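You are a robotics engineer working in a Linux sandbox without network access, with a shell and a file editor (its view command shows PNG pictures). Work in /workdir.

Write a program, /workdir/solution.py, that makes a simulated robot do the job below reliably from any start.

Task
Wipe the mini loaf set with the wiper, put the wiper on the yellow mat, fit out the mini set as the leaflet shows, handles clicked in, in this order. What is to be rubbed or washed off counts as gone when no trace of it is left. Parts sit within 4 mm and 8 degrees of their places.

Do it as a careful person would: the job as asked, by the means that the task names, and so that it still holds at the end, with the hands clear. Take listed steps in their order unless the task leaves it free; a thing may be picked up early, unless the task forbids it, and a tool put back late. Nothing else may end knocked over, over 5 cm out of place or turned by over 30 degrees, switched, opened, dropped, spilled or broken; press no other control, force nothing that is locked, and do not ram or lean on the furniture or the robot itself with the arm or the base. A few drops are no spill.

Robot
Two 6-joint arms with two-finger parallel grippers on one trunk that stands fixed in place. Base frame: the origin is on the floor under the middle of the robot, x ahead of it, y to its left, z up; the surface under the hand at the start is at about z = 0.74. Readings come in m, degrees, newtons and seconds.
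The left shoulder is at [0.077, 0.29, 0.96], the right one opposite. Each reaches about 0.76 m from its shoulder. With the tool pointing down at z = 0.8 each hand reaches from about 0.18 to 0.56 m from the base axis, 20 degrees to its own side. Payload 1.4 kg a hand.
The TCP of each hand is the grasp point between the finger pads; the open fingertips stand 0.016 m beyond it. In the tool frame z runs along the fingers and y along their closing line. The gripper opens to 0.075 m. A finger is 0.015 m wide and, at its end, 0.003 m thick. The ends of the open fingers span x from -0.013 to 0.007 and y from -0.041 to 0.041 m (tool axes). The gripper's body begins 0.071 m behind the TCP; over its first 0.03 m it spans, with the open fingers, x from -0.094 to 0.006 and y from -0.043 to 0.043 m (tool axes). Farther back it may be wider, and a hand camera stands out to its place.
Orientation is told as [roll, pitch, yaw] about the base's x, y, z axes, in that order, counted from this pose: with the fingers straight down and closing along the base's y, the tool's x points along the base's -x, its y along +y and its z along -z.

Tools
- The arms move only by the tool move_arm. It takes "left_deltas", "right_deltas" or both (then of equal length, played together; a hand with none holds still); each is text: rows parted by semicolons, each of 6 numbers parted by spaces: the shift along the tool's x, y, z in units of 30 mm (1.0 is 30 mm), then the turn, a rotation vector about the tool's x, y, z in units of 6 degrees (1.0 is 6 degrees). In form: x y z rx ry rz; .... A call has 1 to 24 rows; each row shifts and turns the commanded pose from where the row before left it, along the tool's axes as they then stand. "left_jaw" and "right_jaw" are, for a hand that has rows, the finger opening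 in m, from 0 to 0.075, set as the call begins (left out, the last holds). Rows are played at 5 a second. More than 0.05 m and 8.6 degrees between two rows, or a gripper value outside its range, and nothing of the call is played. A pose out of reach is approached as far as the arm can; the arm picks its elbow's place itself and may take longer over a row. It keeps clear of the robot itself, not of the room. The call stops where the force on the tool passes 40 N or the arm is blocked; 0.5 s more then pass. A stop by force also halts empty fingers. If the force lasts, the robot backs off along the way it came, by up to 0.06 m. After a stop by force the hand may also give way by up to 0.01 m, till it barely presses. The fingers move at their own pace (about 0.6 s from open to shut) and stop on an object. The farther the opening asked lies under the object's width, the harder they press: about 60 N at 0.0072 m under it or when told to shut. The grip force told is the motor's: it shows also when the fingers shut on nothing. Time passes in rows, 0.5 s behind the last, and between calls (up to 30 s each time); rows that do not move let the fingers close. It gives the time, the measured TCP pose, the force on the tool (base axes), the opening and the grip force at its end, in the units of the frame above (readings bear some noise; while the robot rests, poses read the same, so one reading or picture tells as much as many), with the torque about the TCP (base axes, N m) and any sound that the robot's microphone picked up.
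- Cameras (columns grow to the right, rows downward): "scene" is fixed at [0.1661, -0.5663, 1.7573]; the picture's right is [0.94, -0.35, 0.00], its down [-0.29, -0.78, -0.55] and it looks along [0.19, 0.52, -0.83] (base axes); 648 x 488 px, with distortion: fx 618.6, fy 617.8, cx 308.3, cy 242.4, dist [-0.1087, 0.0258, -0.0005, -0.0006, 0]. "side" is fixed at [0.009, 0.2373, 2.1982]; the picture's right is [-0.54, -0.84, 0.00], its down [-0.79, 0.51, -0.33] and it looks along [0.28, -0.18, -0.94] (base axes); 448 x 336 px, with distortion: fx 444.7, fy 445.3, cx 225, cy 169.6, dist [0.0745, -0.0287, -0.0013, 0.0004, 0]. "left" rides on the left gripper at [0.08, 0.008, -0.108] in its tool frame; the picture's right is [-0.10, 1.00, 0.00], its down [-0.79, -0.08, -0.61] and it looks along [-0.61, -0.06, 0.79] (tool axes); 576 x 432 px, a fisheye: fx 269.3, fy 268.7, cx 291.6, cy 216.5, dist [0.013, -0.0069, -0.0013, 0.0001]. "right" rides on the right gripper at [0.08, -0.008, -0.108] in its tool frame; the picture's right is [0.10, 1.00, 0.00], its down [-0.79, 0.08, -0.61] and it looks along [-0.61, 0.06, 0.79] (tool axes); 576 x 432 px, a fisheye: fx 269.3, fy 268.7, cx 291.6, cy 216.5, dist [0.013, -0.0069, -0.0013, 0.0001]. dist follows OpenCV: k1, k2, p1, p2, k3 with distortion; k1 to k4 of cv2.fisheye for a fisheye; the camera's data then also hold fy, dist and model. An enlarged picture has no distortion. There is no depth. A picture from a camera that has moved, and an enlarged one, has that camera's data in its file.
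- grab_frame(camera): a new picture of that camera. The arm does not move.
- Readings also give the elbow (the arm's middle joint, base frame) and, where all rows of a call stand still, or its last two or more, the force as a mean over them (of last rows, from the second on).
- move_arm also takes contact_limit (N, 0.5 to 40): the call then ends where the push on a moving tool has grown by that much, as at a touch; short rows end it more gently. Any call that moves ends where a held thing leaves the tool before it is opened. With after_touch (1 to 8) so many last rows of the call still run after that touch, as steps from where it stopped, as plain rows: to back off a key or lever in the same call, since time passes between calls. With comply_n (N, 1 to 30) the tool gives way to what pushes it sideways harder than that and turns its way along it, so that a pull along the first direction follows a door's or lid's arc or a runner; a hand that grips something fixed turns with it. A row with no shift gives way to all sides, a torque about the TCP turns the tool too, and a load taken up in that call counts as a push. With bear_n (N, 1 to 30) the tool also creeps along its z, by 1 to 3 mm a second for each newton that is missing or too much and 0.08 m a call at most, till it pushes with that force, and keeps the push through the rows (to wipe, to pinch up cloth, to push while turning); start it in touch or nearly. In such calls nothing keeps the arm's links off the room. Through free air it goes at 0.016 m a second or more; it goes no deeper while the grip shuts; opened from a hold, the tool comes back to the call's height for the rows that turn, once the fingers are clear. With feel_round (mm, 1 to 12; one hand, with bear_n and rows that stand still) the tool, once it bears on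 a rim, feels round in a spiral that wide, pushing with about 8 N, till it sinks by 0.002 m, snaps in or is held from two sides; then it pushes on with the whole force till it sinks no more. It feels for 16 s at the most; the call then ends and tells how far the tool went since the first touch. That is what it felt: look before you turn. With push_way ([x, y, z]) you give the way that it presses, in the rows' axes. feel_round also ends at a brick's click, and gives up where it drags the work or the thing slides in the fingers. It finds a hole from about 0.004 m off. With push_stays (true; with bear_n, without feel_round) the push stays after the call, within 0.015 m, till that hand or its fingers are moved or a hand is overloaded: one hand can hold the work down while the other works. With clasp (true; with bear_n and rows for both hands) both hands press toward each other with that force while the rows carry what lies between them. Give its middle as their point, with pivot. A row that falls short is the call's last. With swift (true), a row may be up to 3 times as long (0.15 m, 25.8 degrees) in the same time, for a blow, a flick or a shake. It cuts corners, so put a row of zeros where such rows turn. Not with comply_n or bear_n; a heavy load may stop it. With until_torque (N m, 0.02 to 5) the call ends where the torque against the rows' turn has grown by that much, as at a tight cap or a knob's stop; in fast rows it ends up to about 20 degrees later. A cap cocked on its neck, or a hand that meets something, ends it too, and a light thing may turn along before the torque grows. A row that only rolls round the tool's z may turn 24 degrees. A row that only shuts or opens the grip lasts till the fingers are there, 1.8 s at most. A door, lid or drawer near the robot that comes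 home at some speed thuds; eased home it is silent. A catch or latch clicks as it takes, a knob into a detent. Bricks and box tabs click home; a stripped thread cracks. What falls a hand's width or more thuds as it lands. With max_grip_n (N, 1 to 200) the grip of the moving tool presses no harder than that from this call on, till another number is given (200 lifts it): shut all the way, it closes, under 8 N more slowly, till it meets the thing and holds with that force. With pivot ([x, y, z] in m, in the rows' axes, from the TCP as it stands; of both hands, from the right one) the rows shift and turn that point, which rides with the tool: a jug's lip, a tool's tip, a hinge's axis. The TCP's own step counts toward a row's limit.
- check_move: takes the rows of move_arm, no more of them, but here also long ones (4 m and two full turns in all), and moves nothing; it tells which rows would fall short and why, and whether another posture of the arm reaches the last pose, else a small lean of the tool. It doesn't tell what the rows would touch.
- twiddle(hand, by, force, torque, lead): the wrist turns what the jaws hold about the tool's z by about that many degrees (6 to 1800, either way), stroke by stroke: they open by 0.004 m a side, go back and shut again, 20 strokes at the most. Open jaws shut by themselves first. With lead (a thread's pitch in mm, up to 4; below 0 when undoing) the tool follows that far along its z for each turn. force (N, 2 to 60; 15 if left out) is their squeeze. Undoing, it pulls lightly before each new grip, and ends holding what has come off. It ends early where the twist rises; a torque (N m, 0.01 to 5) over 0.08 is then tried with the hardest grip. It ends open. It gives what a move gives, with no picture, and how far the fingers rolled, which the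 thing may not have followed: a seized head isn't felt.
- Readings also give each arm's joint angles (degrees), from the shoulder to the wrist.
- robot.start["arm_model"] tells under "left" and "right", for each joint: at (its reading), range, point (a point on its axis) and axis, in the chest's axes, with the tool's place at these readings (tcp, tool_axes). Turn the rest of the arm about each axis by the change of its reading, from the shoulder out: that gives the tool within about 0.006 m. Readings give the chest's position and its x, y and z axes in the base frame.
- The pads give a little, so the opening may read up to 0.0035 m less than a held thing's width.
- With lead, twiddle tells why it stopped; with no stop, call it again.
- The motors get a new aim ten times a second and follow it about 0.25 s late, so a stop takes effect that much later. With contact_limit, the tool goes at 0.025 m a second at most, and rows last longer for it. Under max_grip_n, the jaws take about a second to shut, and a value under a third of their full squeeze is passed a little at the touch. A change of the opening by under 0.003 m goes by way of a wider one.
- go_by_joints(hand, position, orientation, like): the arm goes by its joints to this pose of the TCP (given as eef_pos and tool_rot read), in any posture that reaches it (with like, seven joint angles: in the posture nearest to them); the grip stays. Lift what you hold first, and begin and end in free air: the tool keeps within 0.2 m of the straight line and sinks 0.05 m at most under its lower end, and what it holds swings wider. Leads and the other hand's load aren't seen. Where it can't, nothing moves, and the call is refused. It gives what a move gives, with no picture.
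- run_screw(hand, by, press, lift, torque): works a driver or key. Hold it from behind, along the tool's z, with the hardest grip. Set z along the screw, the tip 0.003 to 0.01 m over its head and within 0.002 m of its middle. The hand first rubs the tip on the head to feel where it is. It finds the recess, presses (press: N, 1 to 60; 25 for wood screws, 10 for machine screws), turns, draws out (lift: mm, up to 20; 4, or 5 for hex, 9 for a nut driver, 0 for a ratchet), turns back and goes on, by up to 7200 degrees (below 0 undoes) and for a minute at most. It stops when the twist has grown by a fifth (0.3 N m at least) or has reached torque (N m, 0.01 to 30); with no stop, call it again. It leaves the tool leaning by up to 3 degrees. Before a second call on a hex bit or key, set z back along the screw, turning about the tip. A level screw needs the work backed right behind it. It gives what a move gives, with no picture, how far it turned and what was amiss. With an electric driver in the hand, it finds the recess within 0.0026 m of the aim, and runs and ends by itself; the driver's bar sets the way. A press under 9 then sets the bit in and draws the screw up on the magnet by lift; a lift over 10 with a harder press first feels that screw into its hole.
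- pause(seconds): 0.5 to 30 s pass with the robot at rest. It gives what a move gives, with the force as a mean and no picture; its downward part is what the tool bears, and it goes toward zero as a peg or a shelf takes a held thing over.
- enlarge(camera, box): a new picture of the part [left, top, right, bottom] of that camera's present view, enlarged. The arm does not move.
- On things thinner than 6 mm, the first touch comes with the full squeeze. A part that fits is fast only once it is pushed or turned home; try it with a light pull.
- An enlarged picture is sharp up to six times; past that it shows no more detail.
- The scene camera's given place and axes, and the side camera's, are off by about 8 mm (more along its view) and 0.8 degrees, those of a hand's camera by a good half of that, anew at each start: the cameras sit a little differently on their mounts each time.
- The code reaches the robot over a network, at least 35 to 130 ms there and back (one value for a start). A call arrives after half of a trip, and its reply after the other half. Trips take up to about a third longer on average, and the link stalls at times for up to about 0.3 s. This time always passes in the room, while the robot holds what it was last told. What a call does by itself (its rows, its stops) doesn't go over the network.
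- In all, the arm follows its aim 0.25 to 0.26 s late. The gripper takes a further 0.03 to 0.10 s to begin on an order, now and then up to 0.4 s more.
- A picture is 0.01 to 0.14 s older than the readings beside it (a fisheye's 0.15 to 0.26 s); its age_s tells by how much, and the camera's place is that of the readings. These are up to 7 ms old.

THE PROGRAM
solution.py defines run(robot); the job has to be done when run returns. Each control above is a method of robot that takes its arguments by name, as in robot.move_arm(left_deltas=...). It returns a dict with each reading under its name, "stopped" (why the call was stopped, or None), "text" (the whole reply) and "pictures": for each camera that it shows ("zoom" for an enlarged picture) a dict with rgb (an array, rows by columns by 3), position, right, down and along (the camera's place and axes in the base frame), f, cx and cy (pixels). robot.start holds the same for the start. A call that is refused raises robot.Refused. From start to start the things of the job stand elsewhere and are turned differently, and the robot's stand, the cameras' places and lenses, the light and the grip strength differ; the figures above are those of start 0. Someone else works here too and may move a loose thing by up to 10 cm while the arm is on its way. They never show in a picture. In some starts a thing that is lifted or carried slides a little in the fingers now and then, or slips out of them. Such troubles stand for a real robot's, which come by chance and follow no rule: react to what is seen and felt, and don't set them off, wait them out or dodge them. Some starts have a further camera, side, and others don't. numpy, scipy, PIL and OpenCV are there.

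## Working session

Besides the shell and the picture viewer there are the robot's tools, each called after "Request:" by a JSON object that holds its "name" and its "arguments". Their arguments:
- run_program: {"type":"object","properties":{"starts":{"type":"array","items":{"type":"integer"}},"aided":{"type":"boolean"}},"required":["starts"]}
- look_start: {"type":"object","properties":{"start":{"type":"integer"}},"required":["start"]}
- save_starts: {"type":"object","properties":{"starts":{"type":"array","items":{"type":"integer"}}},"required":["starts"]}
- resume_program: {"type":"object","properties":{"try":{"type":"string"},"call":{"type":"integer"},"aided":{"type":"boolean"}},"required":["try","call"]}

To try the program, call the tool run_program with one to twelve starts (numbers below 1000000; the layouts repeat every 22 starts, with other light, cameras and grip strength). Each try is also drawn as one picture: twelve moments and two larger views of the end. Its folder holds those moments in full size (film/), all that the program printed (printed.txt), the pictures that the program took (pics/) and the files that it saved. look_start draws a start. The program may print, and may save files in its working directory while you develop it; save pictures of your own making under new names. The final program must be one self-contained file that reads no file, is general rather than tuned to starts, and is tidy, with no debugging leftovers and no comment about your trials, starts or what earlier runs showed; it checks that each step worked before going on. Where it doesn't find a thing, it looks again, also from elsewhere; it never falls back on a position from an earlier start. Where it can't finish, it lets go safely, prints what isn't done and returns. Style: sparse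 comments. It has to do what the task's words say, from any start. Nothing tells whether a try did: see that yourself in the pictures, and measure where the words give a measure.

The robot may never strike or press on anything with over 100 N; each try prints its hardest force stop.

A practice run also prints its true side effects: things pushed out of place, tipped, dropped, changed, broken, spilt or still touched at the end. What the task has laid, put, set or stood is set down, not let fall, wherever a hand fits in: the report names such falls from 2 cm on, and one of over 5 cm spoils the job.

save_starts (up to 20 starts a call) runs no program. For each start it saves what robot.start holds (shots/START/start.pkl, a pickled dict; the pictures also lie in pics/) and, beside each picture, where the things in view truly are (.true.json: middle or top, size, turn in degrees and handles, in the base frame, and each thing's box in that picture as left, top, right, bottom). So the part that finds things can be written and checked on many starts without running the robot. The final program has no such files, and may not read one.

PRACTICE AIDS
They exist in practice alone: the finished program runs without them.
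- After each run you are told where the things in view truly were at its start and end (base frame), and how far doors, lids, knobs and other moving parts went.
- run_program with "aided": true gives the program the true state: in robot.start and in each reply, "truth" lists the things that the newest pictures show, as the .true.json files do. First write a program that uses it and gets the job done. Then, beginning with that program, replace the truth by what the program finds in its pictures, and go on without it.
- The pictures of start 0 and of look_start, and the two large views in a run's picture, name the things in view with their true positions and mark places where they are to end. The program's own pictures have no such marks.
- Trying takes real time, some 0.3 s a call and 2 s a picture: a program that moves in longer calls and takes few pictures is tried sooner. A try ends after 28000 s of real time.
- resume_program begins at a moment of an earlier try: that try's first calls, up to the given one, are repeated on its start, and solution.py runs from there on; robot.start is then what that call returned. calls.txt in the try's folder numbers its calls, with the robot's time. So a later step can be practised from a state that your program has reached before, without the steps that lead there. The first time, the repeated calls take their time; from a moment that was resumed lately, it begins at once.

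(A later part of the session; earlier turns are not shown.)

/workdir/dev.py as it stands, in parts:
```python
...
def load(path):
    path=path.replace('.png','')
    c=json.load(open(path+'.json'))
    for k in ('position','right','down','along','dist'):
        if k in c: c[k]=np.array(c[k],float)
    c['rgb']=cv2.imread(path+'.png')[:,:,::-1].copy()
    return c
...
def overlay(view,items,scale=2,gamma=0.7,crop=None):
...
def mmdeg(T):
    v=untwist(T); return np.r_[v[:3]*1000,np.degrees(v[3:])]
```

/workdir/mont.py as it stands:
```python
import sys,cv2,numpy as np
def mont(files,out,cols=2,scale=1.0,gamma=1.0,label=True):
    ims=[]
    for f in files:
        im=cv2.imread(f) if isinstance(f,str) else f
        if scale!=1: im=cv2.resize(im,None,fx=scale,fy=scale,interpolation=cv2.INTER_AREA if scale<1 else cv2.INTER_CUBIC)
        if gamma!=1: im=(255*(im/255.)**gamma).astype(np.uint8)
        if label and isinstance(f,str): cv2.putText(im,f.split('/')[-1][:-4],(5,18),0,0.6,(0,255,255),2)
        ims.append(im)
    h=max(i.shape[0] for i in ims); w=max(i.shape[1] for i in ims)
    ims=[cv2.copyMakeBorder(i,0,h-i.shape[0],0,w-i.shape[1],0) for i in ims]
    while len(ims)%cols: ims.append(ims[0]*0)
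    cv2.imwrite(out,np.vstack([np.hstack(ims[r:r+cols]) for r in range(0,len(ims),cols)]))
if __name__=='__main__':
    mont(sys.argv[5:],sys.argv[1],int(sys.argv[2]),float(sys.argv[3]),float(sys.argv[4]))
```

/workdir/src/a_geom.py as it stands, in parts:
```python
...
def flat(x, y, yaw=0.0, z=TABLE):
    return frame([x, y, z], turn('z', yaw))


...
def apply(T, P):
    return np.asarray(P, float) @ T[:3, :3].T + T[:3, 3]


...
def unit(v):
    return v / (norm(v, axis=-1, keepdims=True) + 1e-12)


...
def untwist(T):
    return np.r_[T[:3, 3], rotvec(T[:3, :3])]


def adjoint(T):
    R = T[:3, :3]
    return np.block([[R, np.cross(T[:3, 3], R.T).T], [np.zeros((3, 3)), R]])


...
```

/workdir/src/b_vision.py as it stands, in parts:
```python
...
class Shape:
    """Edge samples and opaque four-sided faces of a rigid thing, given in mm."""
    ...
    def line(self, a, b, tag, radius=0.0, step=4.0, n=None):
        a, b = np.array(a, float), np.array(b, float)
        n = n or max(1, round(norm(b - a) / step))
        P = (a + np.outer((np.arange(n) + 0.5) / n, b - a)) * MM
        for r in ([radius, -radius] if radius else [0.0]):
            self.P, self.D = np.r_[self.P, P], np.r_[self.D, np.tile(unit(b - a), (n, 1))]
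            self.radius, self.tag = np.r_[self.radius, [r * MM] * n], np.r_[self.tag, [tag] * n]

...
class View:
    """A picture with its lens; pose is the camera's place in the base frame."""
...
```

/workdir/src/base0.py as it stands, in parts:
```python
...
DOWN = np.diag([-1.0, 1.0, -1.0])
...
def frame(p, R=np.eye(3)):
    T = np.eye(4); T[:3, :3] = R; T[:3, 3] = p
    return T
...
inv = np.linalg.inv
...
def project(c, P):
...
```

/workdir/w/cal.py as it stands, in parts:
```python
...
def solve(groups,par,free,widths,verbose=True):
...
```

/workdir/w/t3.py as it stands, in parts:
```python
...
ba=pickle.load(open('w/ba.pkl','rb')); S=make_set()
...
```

```bash
cd /workdir; cat w/t2.py w/t3.py | head -120; ./py -c "
import pickle,numpy as np
np.set_printoptions(precision=3,suppress=True,linewidth=170)
b=pickle.load(open('w/ba.pkl','rb'))
print(b[3][0][0]); print(b[3][1]); print(b[3][2])
s=pickle.load(open('runs/008_start3/survey.pkl','rb'))
for r in s: print(r[0], r[1][:3,3], r[3], r[5])
"
```

```text
from dev import *
from scipy.optimize import least_squares
from scipy.sparse import lil_matrix
fit=pickle.load(open('w/surveyfit.pkl','rb'))
F=make_floor()
def holes(h0=18,hp=14,hq=14,z=6): return np.array([(k*(h0+i*hp),y,z) for k in(-1,1) for i in range(4) for y in(-hq,0,hq)])*MM
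res={}
for st in (3,0,7):
    log=pickle.load(open(f'runs/008_start{st}/survey.pkl','rb'))
    W=flat(*named(st,'loaf set')[0]['centre'][:2])
    fl=[flat(*t['centre'][:2],t['yaw']+90) for t in named(st,'false floor')]
    obs=[]; cams=[]
    for i,(side,pose,cmd,q,c,w) in enumerate(log):
        v=View(c); v.cover=apply(inv(v.told)@pose,gripper_faces(w)); v.pose=W@inv(fit[st,i]); cams.append(v)
        g=v.rgb.astype(np.float32).mean(2)
        for j,Tf in enumerate(fl):
            f=locate(v,F,inv(v.pose)@Tf,spread([2,2,1],[0.5,0.5,1]),apply(inv(v.pose)@W,make_set().faces))
            if f.score<0.5 or f.count<60: continue
            H=holes(); Pc=apply(f.T,H)
            ok=v.in_sight(Pc,8)
            for dx in([4,0],[-4,0],[0,4],[0,-4]): ok&=~hidden(apply(f.T,H+np.r_[dx,0]*MM),np.r_[v.cover,apply(f.T,F.faces),apply(inv(v.pose)@W,make_set().faces)])
            for k in np.flatnonzero(ok):
                a=np.arange(-5,5.01,0.25)*MM; X,Y=np.meshgrid(a,a)
                uv=v.project(apply(f.T,H[k]+np.dstack([X,Y,0*X]))).astype(np.float32)
                p=cv2.remap(g,uv[...,0],uv[...,1],cv2.INTER_LINEAR); r=np.hypot(X,Y)
                bg=np.median(p[r>4.5*MM]); lo=p.min()
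                if lo>0.5*bg: continue
                m=np.clip((bg-p)/(bg-lo)-0.25,0,0.5)*(r<4.6*MM)
                cen=H[k]+[(m*X).sum()/m.sum(),(m*Y).sum()/m.sum(),0]
                obs.append((i,j,k,*v.project(apply(f.T,cen))))
    obs=np.array(obs); I,Jf,K=obs[:,:3].T.astype(int); n=len(log)
    def unpack(x):
        return [cams[i].pose@twist(x[6*i:6*i+6]*0.001) for i in range(n)],[fl[j]@flat(x[6*n+3*j]*MM,x[6*n+3*j+1]*MM,x[6*n+3*j+2],0) for j in range(3)]
    def r(x):
        C,Fl=unpack(x); H=holes(x[-2],14,x[-1]); out=np.zeros((len(obs),2))
        Pw=np.stack([apply(T,H) for T in Fl])[Jf,K]
        for i in range(n):
            m=I==i; out[m]=cams[i].project(apply(inv(C[i]),Pw[m]))-obs[m,3:]
        return np.r_[out.ravel(),x[:-2]*0.01]
    s=least_squares(r,np.r_[np.zeros(6*n+9),18,14],loss='soft_l1',f_scale=0.2)
    C,Fl=unpack(s.x); print(st,len(obs),'rms',np.sqrt(np.mean(s.fun[:2*len(obs)]**2)),s.x[-11:])
    res[st]=(C,Fl,np.bincount(I,minlength=n))
    for i in range(n):
        side,pose=log[i][:2]; tl=C[i]@inv(cams[i].told)@pose
        if st==3 and (10<i<18 or i>28): print(i,res[st][2][i],'dp',1000*(tl[:3,3]-pose[:3,3]),'rot',mmdeg(inv(pose)@tl)[3:],'vs set',mmdeg(inv(W)@C[i]@fit[st,i]))
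pickle.dump(res,open('w/ba.pkl','wb'))
from dev import *
ba=pickle.load(open('w/ba.pkl','rb')); S=make_set()
views=[]
for st in (3,0,7):
    log=pickle.load(open(f'runs/008_start{st}/survey.pkl','rb'))
    W=flat(*named(st,'loaf set')[0]['centre'][:2])
    for i,(side,pose,cmd,q,c,w) in enumerate(log):
        if ba[st][2][i]<20 or i%18>12: continue
        v=View(c); v.cover=apply(inv(v.told)@pose,gripper_faces(w)); v.pose=ba[st][0][i]; v.T=inv(v.pose)@W; v.st=st; views.append(v)
print(len(views))
def sweep(vs,axis,A,Z,along):
    acc=np.zeros((len(Z),len(A))); cnt=acc+1e-6
    for v in vs:
        g=v.gradients(); gx,gy=np.ascontiguousarray(g[...,:3]),np.ascontiguousarray(g[...,3:])
        for t in along:
            AA,ZZ=np.meshgrid(A,Z); P=np.dstack([AA*0+t,AA,ZZ] if axis==0 else [AA,AA*0+t,ZZ])*MM
            Pc=apply(v.T,P); uv=v.project(Pc); d=unit(v.project(Pc+1e-4*v.T[:3,axis])-uv); uv=uv.astype(np.float32)
            ok=v.in_sight(Pc)&(norm(Pc,axis=-1)<0.25)
            if not ok.any(): continue
            if hidden(Pc[::20,::20].reshape(-1,3),v.cover).any(): continue
            s=View.strength(cv2.remap(gx,uv[...,0],uv[...,1],cv2.INTER_CUBIC),cv2.remap(gy,uv[...,0],uv[...,1],cv2.INTER_CUBIC),d[...,1:],-d[...,:1])
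            acc+=ok*s/(s+0.06); cnt+=ok
    return acc/cnt
def show(m,A,Z):
    im=cv2.applyColorMap((255*np.clip(m/m.max(),0,1)**1.5).astype(np.uint8)[::-1],cv2.COLORMAP_INFERNO); k=3
    im=cv2.resize(im,None,fx=k,fy=k,interpolation=cv2.INTER_LINEAR); r=A[1]-A[0]
    for a in range(int(A[0])//5*5,int(A[-1]),5):
        x=int((a-A[0])/r*k+1); cv2.putText(im,str(a),(x-8,12),0,0.4,(0,255,0))
        for z in range(0,65,5):
            y=int((Z[-1]-z)/r*k+1); cv2.circle(im,(x,y),1,(0,255,0),-1); cv2.putText(im,str(z),(0,y+4),0,0.4,(0,255,0))
    return im
vs=[v for v in views if v.st==3]; Z=np.arange(0,63,0.25); ims=[]
for axis,A,al in ((0,np.arange(20,75,0.25),np.arange(-60,61,20)),(0,np.arange(120,165,0.25),[-65,-55,-20,0,20,55,65]),(1,np.arange(-100,-62,0.25),[-118,-98,-78,-20,0,20,78,98,118])):
    ims.append(show(sweep(vs,axis,A,Z,al),A,Z))
cv2.imwrite('w/a.png',np.hstack(ims))
[[ 0.063  0.626  0.777  0.33 ]
 [ 0.998 -0.043 -0.047  0.047]
 [ 0.004  0.779 -0.628  0.941]
 [ 0.     0.     0.     1.   ]]
[array([[ 0.996, -0.086,  0.   ,  0.351],
       [ 0.086,  0.996,  0.   ,  0.151],
       [ 0.   ,  0.   ,  1.   ,  0.74 ],
       [ 0.   ,  0.   ,  0.   ,  1.   ]]), array([[ 0.992, -0.125,  0.   ,  0.354],
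       [ 0.125,  0.992,  0.   , -0.04 ],
       [ 0.   ,  0.   ,  1.   ,  0.74 ],
       [ 0.   ,  0.   ,  0.   ,  1.   ]]), array([[ 0.999, -0.034,  0.   ,  0.354],
       [ 0.034,  0.999,  0.   ,  0.05 ],
       [ 0.   ,  0.   ,  1.   ,  0.74 ],
       [ 0.   ,  0.   ,  0.   ,  1.   ]])]
[37 44 38 48 47 41 51 40 36 57 46 49 40 50 50 50 49 49 34 45 14 62  0 62 62 70 15 55 45 12 12 12 12 19 19 12]
left [0.435 0.039 0.86 ] [34.1, 44.0, 0.0, 70.1, 55.9, 96.3, 32.7] 0.075
left [0.46  0.056 0.889] [26.4, 35.1, 0.0, 80.3, 47.2, 64.0, -54.5] 0.0301
left [0.496 0.007 0.858] [29.5, 50.1, 0.0, 61.9, 49.1, 64.6, -51.9] 0.0
left [0.435 0.086 0.879] [28.9, 28.1, 0.0, 92.5, 38.4, 84.0, -15.3] 0.0751
left [0.425 0.067 0.871] [30.5, 41.7, 0.0, 71.8, 61.0, 94.0, 38.2] 0.0303
left [0.539 0.081 0.862] [20.8, 57.3, 0.0, 46.7, 64.0, 65.0, -63.5] 0.0
left [0.492 0.121 0.852] [18.4, 42.9, 0.0, 74.6, 53.7, 64.7, -69.2] 0.0751
left [0.537 0.145 0.887] [17.3, 50.0, 0.0, 53.6, 61.5, 79.3, -35.3] 0.0301
left [0.421 0.095 0.878] [32.0, 21.4, 0.0, 104.1, 29.8, 102.1, 24.4] 0.0
left [0.449 0.092 0.883] [22.3, 33.4, 0.0, 83.9, 52.3, 61.0, -69.5] 0.0749
left [0.486 0.152 0.868] [16.8, 41.5, 0.0, 72.4, 62.4, 69.3, -79.7] 0.0299
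left [0.514 0.159 0.881] [13.9, 34.7, 0.0, 83.0, 39.9, 71.3, -37.5] 0.0
left [0.521 0.159 0.885] [13.6, 35.5, 0.0, 80.9, 40.5, 71.3, -37.5] 0.0
left [0.513 0.16  0.879] [13.8, 34.8, 0.0, 83.3, 39.7, 71.3, -37.4] 0.0
left [0.514 0.167 0.88 ] [13.0, 34.4, 0.0, 83.6, 39.7, 71.2, -38.0] 0.0
left [0.513 0.162 0.88 ] [13.6, 34.4, 0.0, 83.6, 39.7, 71.3, -37.4] 0.0
left [0.515 0.16  0.886] [13.7, 34.5, 0.0, 82.1, 41.0, 71.4, -37.4] 0.0
left [0.516 0.161 0.884] [13.6, 34.5, 0.0, 82.8, 39.9, 71.3, -37.4] 0.0
right [0.445 0.035 0.851] [40.4, 61.3, 0.0, 40.5, 68.4, 97.1, 35.9] 0.0748
right [0.437 0.091 0.866] [44.0, 58.4, 0.0, 43.7, 59.5, 73.3, -41.4] 0.0301
right [0.429 0.002 0.876] [36.9, 40.8, 0.0, 72.7, 50.8, 72.5, -45.6] 0.0
right [ 0.436 -0.012  0.863] [37.4, 46.1, 0.0, 66.0, 54.4, 88.6, -5.0] 0.075
right [ 0.488 -0.008  0.858] [35.0, 56.1, 0.0, 48.9, 60.9, 102.2, 41.6] 0.0298
right [0.448 0.032 0.861] [37.0, 48.5, 0.0, 63.4, 52.0, 67.3, -53.8] 0.0
right [ 0.425 -0.015  0.875] [36.1, 40.4, 0.0, 73.0, 55.1, 72.8, -54.2] 0.075
right [ 0.458 -0.026  0.853] [34.9, 53.9, 0.0, 53.9, 62.6, 87.2, -14.7] 0.0299
right [ 0.469 -0.036  0.87 ] [32.2, 52.8, 0.0, 52.0, 66.3, 97.4, 38.9] 0.0
right [ 0.46  -0.037  0.876] [31.1, 42.7, 0.0, 69.1, 54.8, 72.0, -51.4] 0.0753
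right [ 0.423 -0.041  0.856] [34.9, 39.4, 0.0, 78.9, 52.0, 76.7, -51.3] 0.0304
right [0.543 0.018 0.851] [32.5, 63.1, 0.0, 39.4, 50.6, 84.2, -10.6] 0.0
right [0.551 0.016 0.85 ] [31.9, 67.5, 0.0, 31.0, 54.9, 84.2, -10.7] 0.0
right [0.545 0.016 0.85 ] [32.2, 63.7, 0.0, 38.5, 51.0, 84.2, -10.5] 0.0
right [0.545 0.023 0.854] [32.9, 65.1, 0.0, 35.1, 52.5, 84.5, -10.0] 0.0
right [0.54  0.016 0.843] [32.5, 64.1, 0.0, 38.9, 51.3, 84.5, -10.2] 0.0
right [0.543 0.017 0.855] [32.4, 63.9, 0.0, 36.9, 52.7, 84.5, -10.2] 0.0
right [0.544 0.018 0.851] [32.4, 64.0, 0.0, 37.6, 51.6, 84.4, -10.2] 0.0
```

```bash
cd /workdir; cat > w/k1.py <<'EOF'
from dev import *
ba=pickle.load(open('w/ba.pkl','rb'))
def joints(side,T):
    s=1 if side=='left' else -1
    x,z=T[:3,0],T[:3,2]; O=np.array([0.06,0.3*s,0.96]); W=T[:3,3]-0.1664*z-0.044*x
    e=unit((W-O)*[1,1,0]); n=np.array([-e[1],e[0],0]); up=np.array([0,0,1.])
    pit=np.arctan2(z@e,-z[2]); a5=e*np.cos(pit)+up*np.sin(pit)
    P4=W-0.074*(e*np.sin(pit)-up*np.cos(pit)); S=O+0.02*e
    r,h=(P4-S)@e,(P4-S)[2]; d=np.hypot(r,h); L1,L2=0.264,0.2522
    bend=np.arccos(np.clip((d*d-L1*L1-L2*L2)/(2*L1*L2),-1,1))
    q2=np.arctan2(r,h)-np.arctan2(L2*np.sin(bend),L1+L2*np.cos(bend))
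    E=S+L1*(e*np.sin(q2)+up*np.cos(q2))
    return np.array([up,n,n,n,a5,z]),np.array([O,S,E,P4,W,W])
for st in (3,0,7):
    log=pickle.load(open(f'runs/008_start{st}/survey.pkl','rb'))
    for side in ('left','right'):
        rows=[];ys=[];idx=[]
        for i,(sd,pose,cmd,q,c,w) in enumerate(log):
            if sd!=side or ba[st][2][i]<19: continue
            v=View(c); C=ba[st][0][i]
            A,P=joints(side,pose)
            y=untwist(inv(v.told)@C)
            Ti=inv(v.told)
            J=np.stack([adjoint(Ti)@np.r_[np.cross(p,a),a] for a,p in zip(A,P)],1)
            G=pose[:3,3]-0.11*pose[:3,2]-0.04*pose[:3,0]
            masses=[(1.2,G),(0.5,P[3]),(0.8,P[2])]
            tau=np.array([sum(m*np.cross(g-p,[0,0,-9.81])@a for k,(m,g) in enumerate(masses) if (k==0 or (k==1 and j<3) or j<2)) for j,(a,p) in enumerate(zip(A,P))])
            rows.append(np.c_[J,J*tau,np.eye(6),adjoint(Ti@flat(0.54,0.06))]); ys.append(y); idx.append(i)
        Wt=np.r_[[1/0.0004]*3,[1/0.002]*3]
        for name,sig in (('off',np.r_[[0.04]*6,[1e-9]*6,[0.003]*3,[0.008]*3,[1e-5]*6]),('off+c',np.r_[[0.04]*6,[0.01]*6,[0.003]*3,[0.008]*3,[1e-5]*6]),('off+c+base',np.r_[[0.04]*6,[0.01]*6,[0.003]*3,[0.008]*3,[0.003]*3,[0.005]*3])):
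            A=np.concatenate([r*Wt[:,None] for r in rows]); b=np.concatenate([y*Wt for y in ys])
            x=np.linalg.solve(A.T@A+np.diag(1/sig**2),A.T@b)
            res=np.array([y-r@x for r,y in zip(rows,ys)])
            print(st,side,name,len(rows),'res mm',1000*res[:,:3].std(0),'deg',np.degrees(res[:,3:].std(0)))
            if name!='off+c+base': print('    off',np.degrees(x[:6]),'c',np.degrees(x[6:12]),'cam',1000*x[12:15],np.degrees(x[15:18]))
EOF
./py w/k1.py
```

```text
3 left off 18 res mm [0.92 1.24 0.95] deg [0.09 0.11 0.11]
    off [-0.29 -1.65  1.98 -1.86  0.53 -2.69] c [ 0.  0. -0.  0.  0.  0.] cam [ 1.92 -5.57  2.98] [0.1  0.28 0.01]
3 left off+c 18 res mm [0.86 0.77 0.89] deg [0.1  0.1  0.09]
    off [-0.23 -3.52  4.6  -1.63  0.46 -2.63] c [ 0.    0.19 -0.67  1.08  0.51  0.  ] cam [ 1.7  -8.42  4.98] [0.05 0.28 0.02]
3 left off+c+base 18 res mm [0.35 0.4  0.57] deg [0.06 0.09 0.07]
3 right off 10 res mm [0.98 0.99 0.98] deg [0.14 0.15 0.11]
    off [-0.09  1.89 -1.54  2.32 -2.36  0.36] c [ 0. -0. -0.  0. -0. -0.] cam [ 0.31 -1.06 10.92] [0.03 0.25 0.2 ]
3 right off+c 10 res mm [0.97 0.8  1.03] deg [0.15 0.15 0.11]
    off [-0.08  2.72 -1.47  2.2  -2.36  0.36] c [ 0.   -0.08 -0.02  0.16  0.   -0.  ] cam [ 0.3  -0.58 10.42] [0.02 0.23 0.17]
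3 right off+c+base 10 res mm [0.75 0.43 0.71] deg [0.08 0.11 0.09]
0 left off 16 res mm [0.74 0.59 0.61] deg [0.14 0.13 0.08]
    off [-0.35 -0.39  0.66 -0.99  1.64 -2.06] c [ 0.  0.  0.  0. -0.  0.] cam [-2.48  2.08 -3.46] [0.56 0.04 0.08]
0 left off+c 16 res mm [0.74 0.46 0.61] deg [0.11 0.13 0.08]
    off [-0.33 -1.3   0.7  -0.95  1.65 -2.06] c [ 0.    0.09 -0.02  0.14 -0.18  0.  ] cam [-2.56  1.54 -3.04] [0.59 0.02 0.06]
0 left off+c+base 16 res mm [0.66 0.39 0.54] deg [0.09 0.12 0.06]
0 right off 15 res mm [2.03 1.29 1.08] deg [0.22 0.33 0.12]
    off [-0.28 -0.24  0.76 -0.47  0.24 -1.09] c [ 0. -0.  0.  0.  0.  0.] cam [ 1.09 -0.72 -5.15] [-0.22 -0.22 -0.23]
0 right off+c 15 res mm [2.   1.25 1.11] deg [0.21 0.33 0.14]
    off [-0.3  -0.04 -1.52 -0.37  0.19 -1.08] c [ 0.   -0.02  0.48  0.49  0.35  0.01] cam [ 1.32 -1.3  -4.49] [-0.3  -0.16 -0.2 ]
0 right off+c+base 15 res mm [1.92 1.07 1.06] deg [0.23 0.33 0.12]
7 left off 18 res mm [1.14 1.4  1.27] deg [0.09 0.15 0.14]
    off [ 0.48  2.32 -2.02  2.77  0.2   1.78] c [ 0. -0.  0.  0. -0. -0.] cam [ 0.42  4.96 -8.48] [ 0.3  -0.15 -0.03]
7 left off+c 18 res mm [1.02 0.89 1.16] deg [0.12 0.15 0.14]
    off [ 0.44  4.65 -3.61  2.6   0.21  1.8 ] c [ 0.   -0.24  0.37 -0.14  0.23 -0.01] cam [ 0.43  6.75 -9.63] [ 0.17 -0.1  -0.02]
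7 left off+c+base 18 res mm [0.51 0.46 0.62] deg [0.04 0.15 0.08]
7 right off 17 res mm [1.06 0.98 0.84] deg [0.08 0.16 0.11]
    off [-0.41  1.48 -2.17  3.12 -0.99  0.19] c [ 0. -0. -0.  0. -0.  0.] cam [  2.33  -4.57 -13.23] [0.1  0.22 0.09]
7 right off+c 17 res mm [1.03 0.76 0.88] deg [0.1  0.16 0.09]
    off [-0.39  2.44 -1.74  2.94 -0.97  0.2 ] c [ 0.   -0.08 -0.09  0.15  0.07  0.  ] cam [  2.26  -3.76 -14.04] [0.09 0.19 0.06]
7 right off+c+base 17 res mm [0.88 0.47 0.67] deg [0.05 0.12 0.08]
```

```bash
cd /workdir; cat > w/f1.py <<'EOF'
from dev import *
log=pickle.load(open('runs/008_start3/survey.pkl','rb'))
ims=[]
for i in (0,1,2,18,19,20):
    side,pose,cmd,q,c,w=log[i]; v=View(c)
    s=Shape()
    for k in (-1,1):
        y=k*w/MM/2
        s.line((7,y,16),(-6,y,16),'a',step=2); s.line((8,y,16),(8,y,-60),'a',step=2); s.line((-6,y,16),(-36,y,-14),'a',step=2)
    ims.append(overlay(v,[(s,inv(v.told)@pose,(0,0,255))],scale=2,gamma=0.6,crop=(130,160,450,432)))
mont(ims,'w/a.png',3)
EOF
./py w/f1.py
```

```text
(no output)
```

View /workdir/w/a.png

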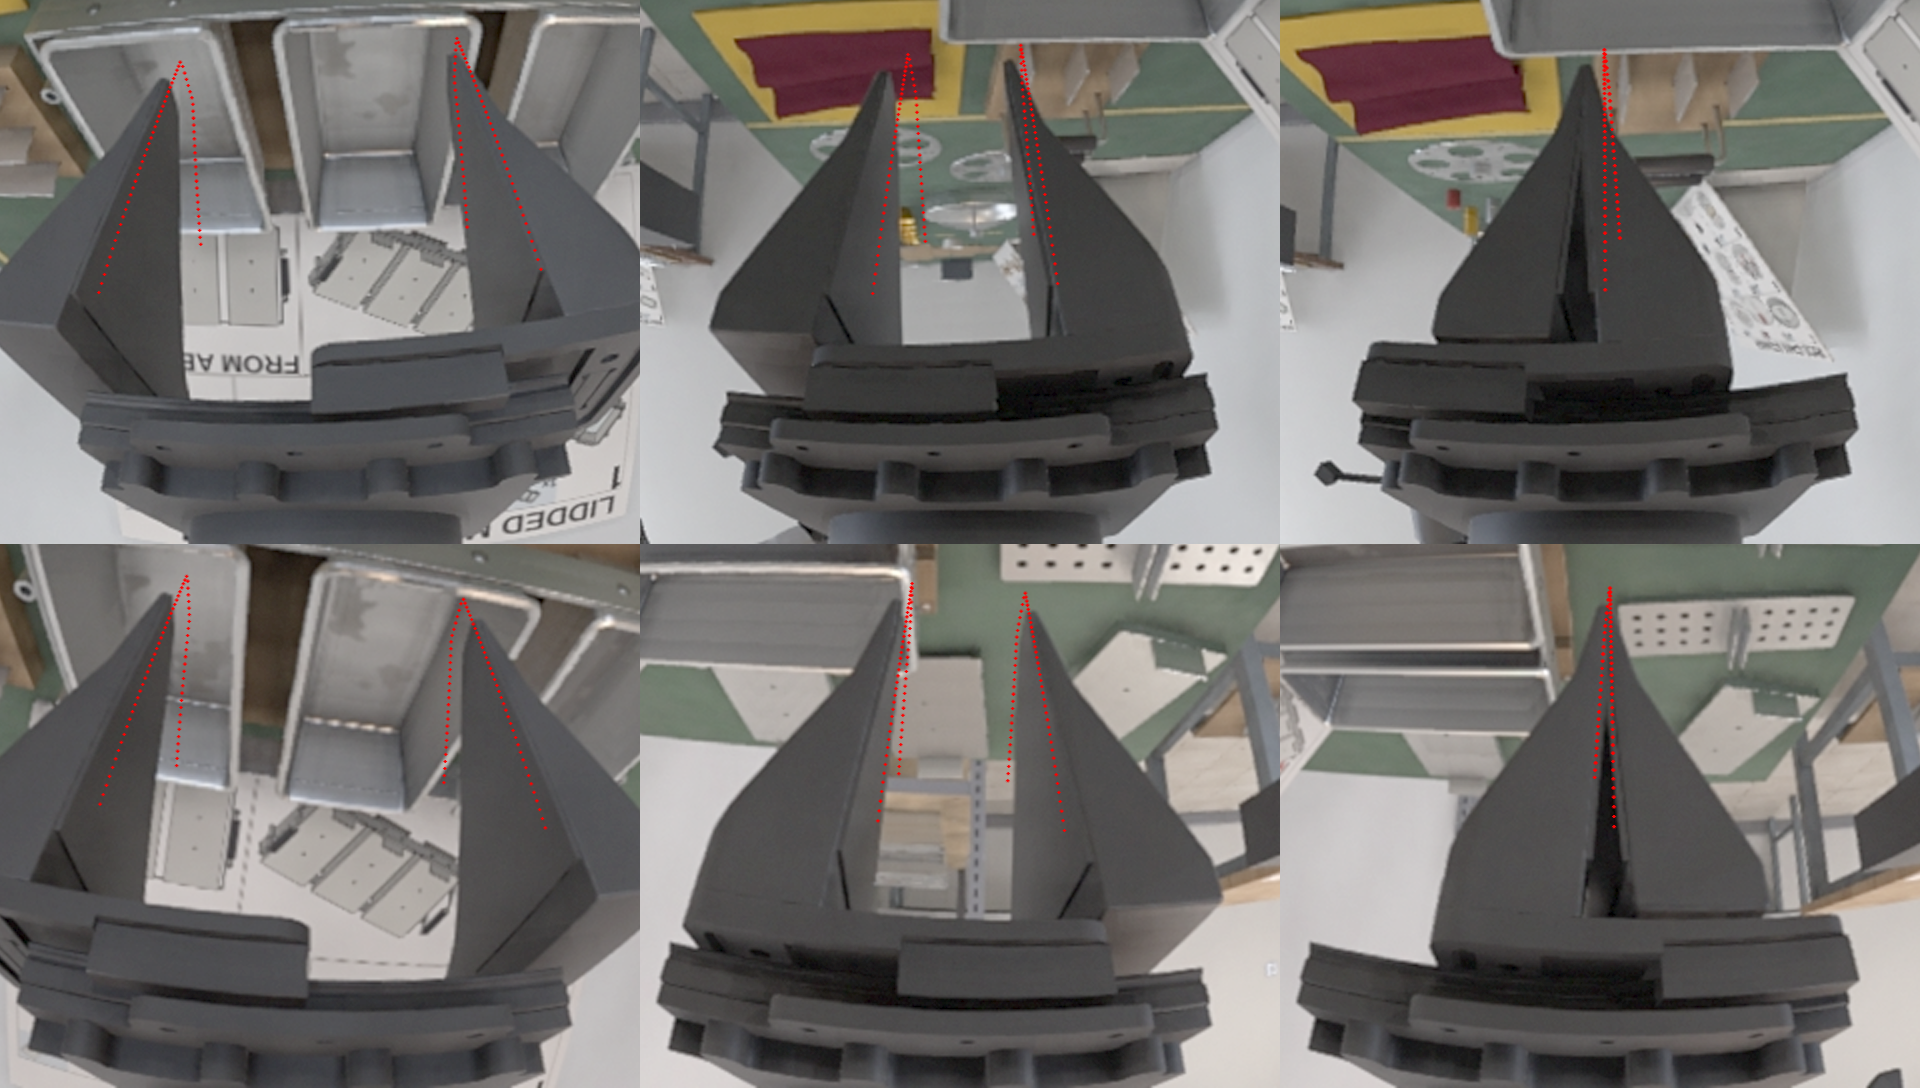

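```bash
cd /workdir; cat > w/f1.py <<'EOF'
from dev import *
ims=[]
for st,sl in ((3,range(0,18)),(7,range(18,36))):
    log=pickle.load(open(f'runs/008_start{st}/survey.pkl','rb'))
    for w0 in (0.075,0.0):
        im=np.mean([np.log(log[i][4]['rgb']+5.0) for i in sl if abs(log[i][5]-w0)<0.002],0)
        im=np.clip((np.exp(im)-5)/140,0,1)**0.7*255
        ims.append(cv2.resize(im[170:400,110:470,::-1].astype(np.uint8),None,fx=2.7,fy=2.7,interpolation=cv2.INTER_CUBIC))
mont(ims,'w/a.png',2)
EOF
./py w/f1.py
```

```text
(no output)
```

View /workdir/w/a.png

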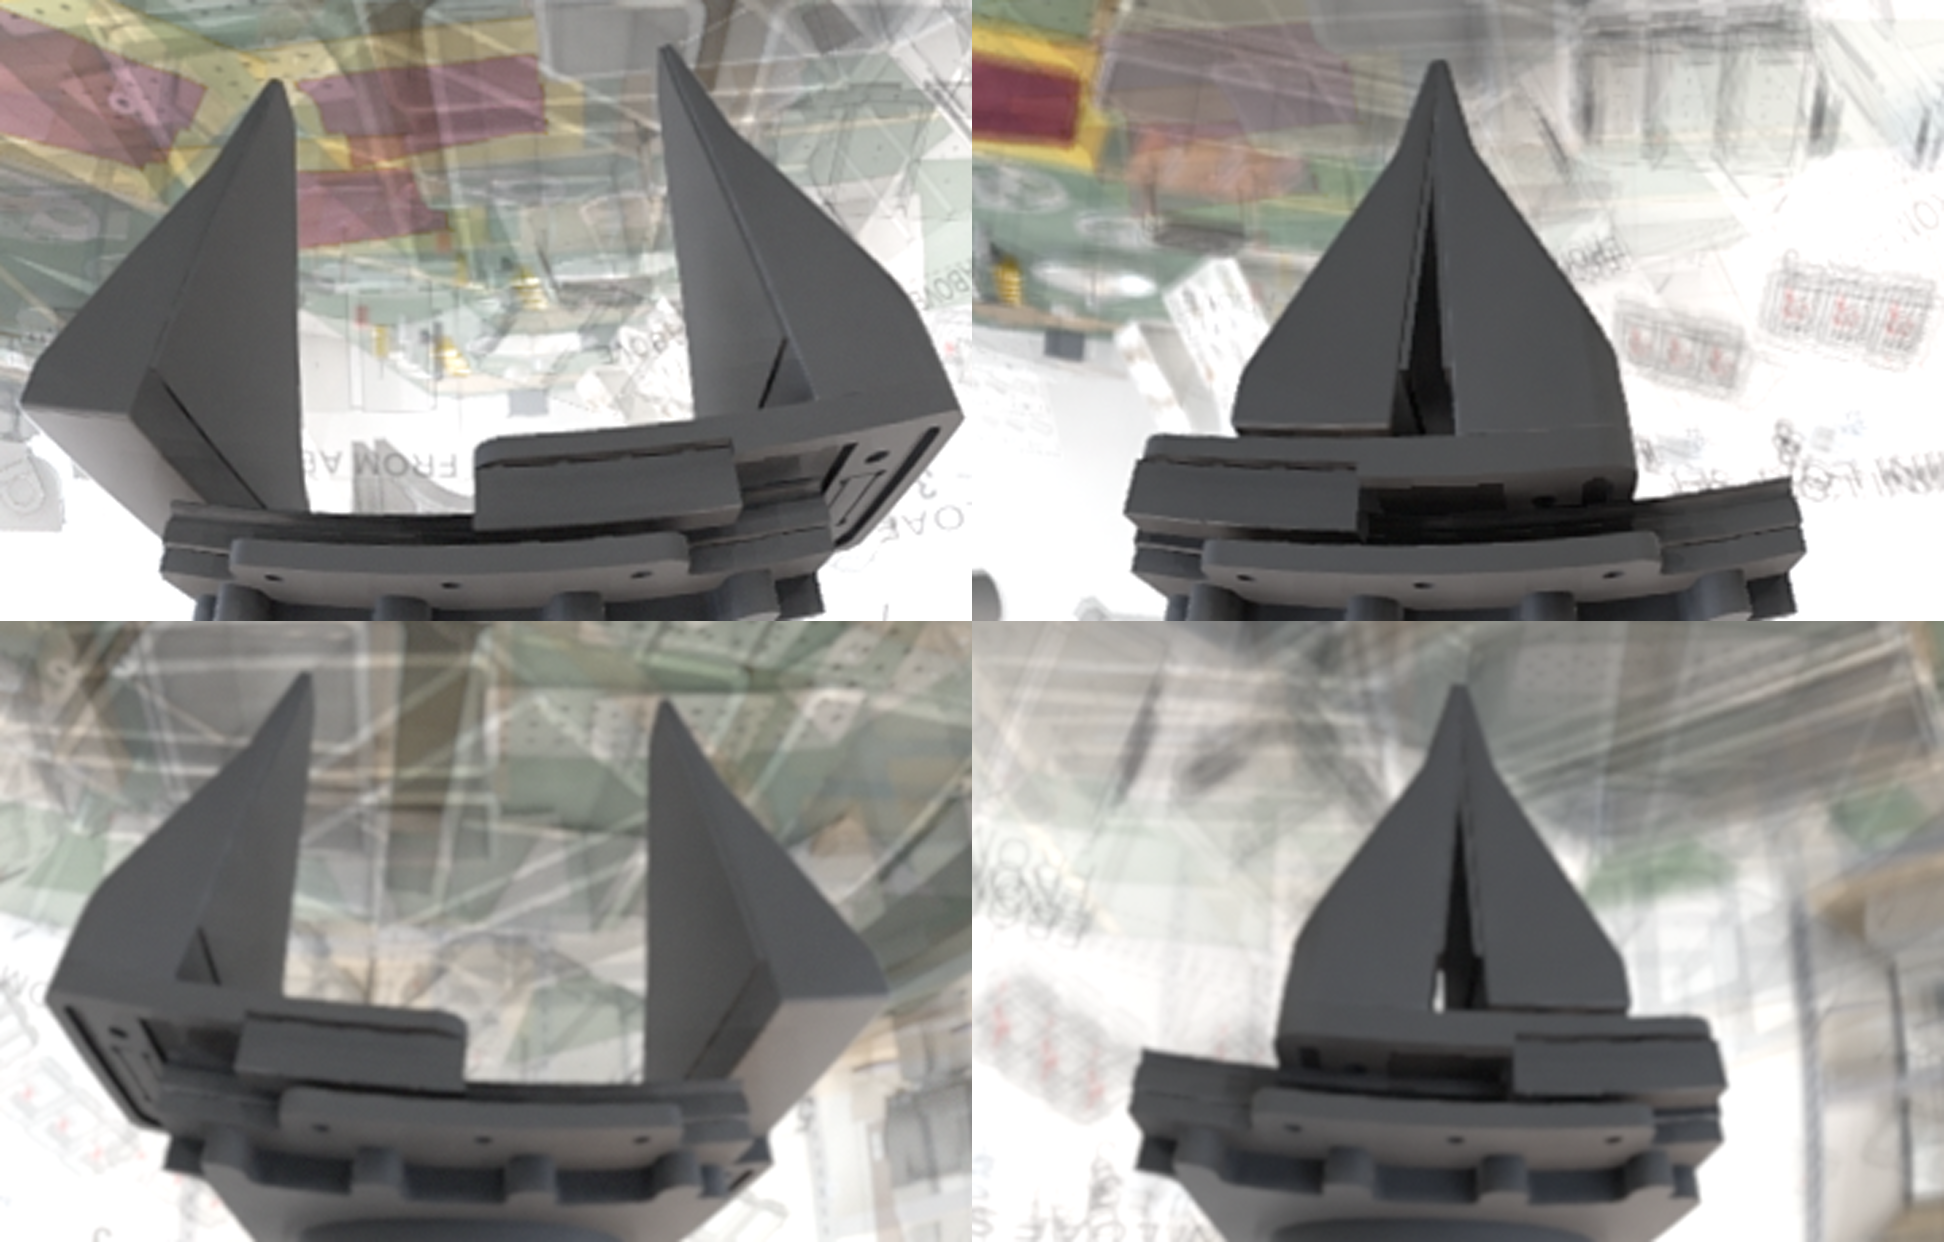

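```bash
cd /workdir; cat > w/f2.py <<'EOF'
from dev import *
from scipy.optimize import least_squares
log=pickle.load(open('runs/008_start3/survey.pkl','rb'))
v=View(log[0][4]); E=inv(v.told)@log[0][1]; print(np.round(inv(E),5).tolist()); print(np.round(inv(log[18][1])@View(log[18][4]).told,5).tolist())
px=lambda a:(np.array(a)+0.5)/2.7-0.5+[110,170]
def tri(obs):
    f=lambda X:np.concatenate([v.project(apply(E,np.array([X[0],k*(w+X[1]),X[2]])*MM))-px(p) for k,w,p in obs]+[[ (X[3])*0.01]])
    def g(X):
        return np.concatenate([v.project(apply(E,np.array([X[0],X[3]+k*(w+X[1]),X[2]])*MM))-px(p) for k,w,p in obs])
    s=least_squares(g,[5,5,0,0]); print(s.x,s.fun)
tri([(-1,37.5,(272,81)),(1,37.5,(668,47)),(-1,0,(460,62)),(1,0,(472,62))])
tri([(-1,37.5,(215,152)),(1,37.5,(738,135)),(-1,0,(428,152)),(1,0,(500,152))])
tri([(-1,37.5,(38,365)),(1,37.5,(908,297)),(-1,0,(271,372)),(1,0,(640,348))])
tri([(-1,37.5,(22,402)),(-1,0,(261,425))])
tri([(-1,37.5,(132,412)),(-1,0,(419,428))])
tri([(-1,37.5,(293,118)),(1,37.5,(659,85))])
tri([(-1,37.5,(302,440)),(1,37.5,(695,400))])
EOF
./py w/f2.py
```

```text
[[-0.09935, -0.78645, -0.60961, 0.08075], [0.99505, -0.07846, -0.06095, 0.0091], [0.0001, -0.61265, 0.79035, -0.10709], [0.0, 0.0, 0.0, 1.0]]
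[[0.09623, -0.78697, -0.60944, 0.07915], [0.99536, 0.07565, 0.05947, -0.00803], [-0.0007, -0.61233, 0.7906, -0.1078], [0.0, 0.0, 0.0, 1.0]]
[ 6.94  1.14  8.56 -2.87] [ 0.13 -0.2   0.13 -0.12 -0.1   0.34 -0.14 -0.03]
[  8.37   5.69 -18.89  -1.95] [-0.57  5.61 -1.09 -2.85  0.79 -0.19  0.62 -2.21]
[  5.89  23.37 -56.96  -3.61] [ 1.53 -3.53  1.93  5.22 -0.85 -2.51 -0.74  0.35]
[   7.22  -79.36  -66.42 -105.01] [-0.1   0.74  0.02 -0.64]
[  7.62 -60.16 -66.68 -66.42] [-0.12  1.45 -0.03 -1.29]
[ 51.93 -24.67 -66.92   5.02] [-0.05 -0.62  0.04  0.59]
[ 28.47 -21.39 -78.68   4.34] [ 0.08 -3.88  0.45  3.7 ]
```

```bash
cd /workdir; cat > w/f2.py <<'EOF'
from dev import *
def reading(r,side): return frame(r[side+'_eef_pos'],Rotation.from_euler('xyz',r[side+'_tool_rot'],degrees=True).as_matrix()@DOWN)
for side in ('left','right'):
    M=[]
    for i in range(22):
        s=pickle.load(open(f'shots/{i}/start.pkl','rb')); c=s['pictures'][side]
        M.append(inv(reading(s,side))@View(c).told)
        if i<4: print(side,c['f'],c['cx'],c['cy'],c['dist'],c.get('age_s'),s[side+'_gripper_width'], c['position'], c['right'])
    M=np.array(M); print(np.round(M.mean(0),5).tolist()); print(1000*M.std(0))
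EOF
./py w/f2.py; cat runs/008_start3/calls.txt | head -12
```

```text
left 269.3 291.6 216.5 [ 0.01 -0.01 -0.    0.  ] 0.249 0.075 [0.23 0.13 1.09] [ 0.1   0.99 -0.  ]
left 269.3 291.6 216.5 [ 0.01 -0.01 -0.    0.  ] 0.231 0.0749 [0.17 0.11 1.13] [0.1  0.99 0.  ]
left 269.3 291.6 216.5 [ 0.01 -0.01 -0.    0.  ] 0.184 0.075 [0.23 0.12 1.09] [ 0.1   0.99 -0.01]
left 269.3 291.6 216.5 [ 0.01 -0.01 -0.    0.  ] 0.188 0.075 [0.22 0.15 1.13] [0.1  0.99 0.  ]
[[-0.09782, -0.7867, -0.60954, 0.08035], [0.9952, -0.07746, -0.05975, 0.0078], [-0.00021, -0.61246, 0.7905, -0.10694], [0.0, 0.0, 0.0, 1.0]]
[[0.99 0.47 0.51 0.64]
 [0.1  0.97 1.   0.8 ]
 [0.99 0.54 0.42 0.45]
 [0.   0.   0.   0.  ]]
right 269.3 291.6 216.5 [ 0.01 -0.01 -0.    0.  ] 0.259 0.0751 [ 0.17 -0.48  1.09] [-0.09  1.   -0.02]
right 269.3 291.6 216.5 [ 0.01 -0.01 -0.    0.  ] 0.241 0.0748 [ 0.19 -0.46  1.09] [-0.09  1.   -0.01]
right 269.3 291.6 216.5 [ 0.01 -0.01 -0.    0.  ] 0.222 0.0748 [ 0.18 -0.46  1.13] [-0.09  1.   -0.01]
right 269.3 291.6 216.5 [ 0.01 -0.01 -0.    0.  ] 0.19 0.0748 [ 0.19 -0.46  1.09] [-0.09  1.   -0.01]
[[0.09732, -0.78681, -0.60948, 0.07959], [0.99525, 0.07691, 0.05963, -0.00768], [-4e-05, -0.61239, 0.79056, -0.10784], [0.0, 0.0, 0.0, 1.0]]
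[[0.99 0.62 0.78 0.65]
 [0.1  0.95 1.17 0.32]
 [1.13 0.79 0.61 0.64]
 [0.   0.   0.   0.  ]]
1 2.6 s move_arm
2 2.7 s grab_frame
3 6.3 s move_arm
4 6.4 s grab_frame
5 8.0 s move_arm
6 8.0 s grab_frame
7 10.2 s move_arm
8 10.3 s grab_frame
9 12.9 s move_arm
10 13.0 s grab_frame
11 16.8 s move_arm
12 16.8 s grab_frame
```

```bash
cd /workdir; cat > w/f2.py <<'EOF'
from dev import *
for st in (3,0):
    log=pickle.load(open(f'runs/008_start{st}/survey.pkl','rb'))
    for a in (0,18):
        M=[inv(l[1])@View(l[4]).told for l in log[a:a+18]]
        D=np.array([mmdeg(inv(M[0])@m) for m in M]); print(M[0][:3,3]*1000, D.mean(0), D.std(0))
        if st==3 and a==0: print(D)
print([ (pickle.load(open(f'shots/{i}/start.pkl','rb'))['pictures']['left']['f'],pickle.load(open(f'shots/{i}/start.pkl','rb'))['pictures']['scene']['f']) for i in range(22)])
EOF
./py w/f2.py; cat runs/008_start3/pics/002_left.json 2>/dev/null || ls runs/008_start3/pics | head
```

```text
[  80.75    9.1  -107.09] [-1.45 -0.06 -0.59  0.05  0.01 -0.01] [0.71 0.18 0.38 0.04 0.03 0.03]
[[ 0.    0.    0.   -0.   -0.    0.  ]
 [-1.98 -0.04 -0.53  0.03 -0.02 -0.06]
 [-2.18  0.12 -0.61  0.08  0.01  0.01]
 [-1.21 -0.15 -0.65  0.02  0.01 -0.02]
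 [-0.07  0.19  0.51  0.02  0.06  0.04]
 [-1.99 -0.16 -0.53  0.12 -0.02 -0.03]
 [-2.14  0.18 -0.66  0.09  0.07 -0.04]
 [-1.22 -0.11 -0.7   0.1  -0.02 -0.  ]
 [-0.1   0.03 -0.58  0.02 -0.06 -0.02]
 [-2.12  0.05 -0.44  0.02 -0.03 -0.03]
 [-2.23  0.3  -0.17  0.08  0.03 -0.08]
 [-1.65 -0.25 -0.75  0.07  0.   -0.03]
 [-1.43 -0.15 -1.06  0.03  0.02  0.01]
 [-1.34 -0.19 -1.07  0.    0.   -0.01]
 [-1.64 -0.42 -0.83  0.06  0.06 -0.02]
 [-1.26 -0.06 -0.99  0.01  0.01  0.02]
 [-1.53 -0.2  -0.87  0.09  0.05 -0.03]
 [-1.95 -0.29 -0.66  0.03  0.03  0.04]]
[  79.15   -8.03 -107.8 ] [-0.19 -0.23 -0.31 -0.02 -0.04 -0.04] [0.18 0.18 0.24 0.03 0.04 0.04]
[  81.03    7.2  -107.33] [-0.16  0.32  0.31  0.03 -0.04 -0.02] [0.34 0.28 0.37 0.04 0.02 0.03]
[  79.6    -6.92 -107.66] [-0.87  0.21 -0.08 -0.04 -0.09 -0.08] [0.41 0.21 0.14 0.03 0.05 0.03]
[(269.3, 618.6), (269.3, 618.6), (269.3, 618.6), (269.3, 618.6), (269.3, 573.2), (269.3, 597.7), (269.3, 507.1), (269.3, 571.1), (269.3, 618.6), (269.3, 493.8), (269.3, 529.0), (269.3, 618.6), (269.3, 529.4), (269.3, 618.6), (269.3, 618.6), (269.3, 618.6), (269.3, 485.6), (269.3, 618.6), (269.3, 618.0), (269.3, 431.7), (269.3, 560.3), (269.3, 522.6)]
{"position": [0.3347, 0.0501, 0.9483], "right": [0.1115, 0.9935, 0.0185], "down": [0.6434, -0.0864, 0.7607], "along": [0.7574, -0.0729, -0.6489], "f": 269.3, "cx": 291.6, "cy": 216.5, "fy": 268.7, "dist": [0.013, -0.0069, -0.0013, 0.0001], "model": "fisheye", "age_s": 0.208}
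```

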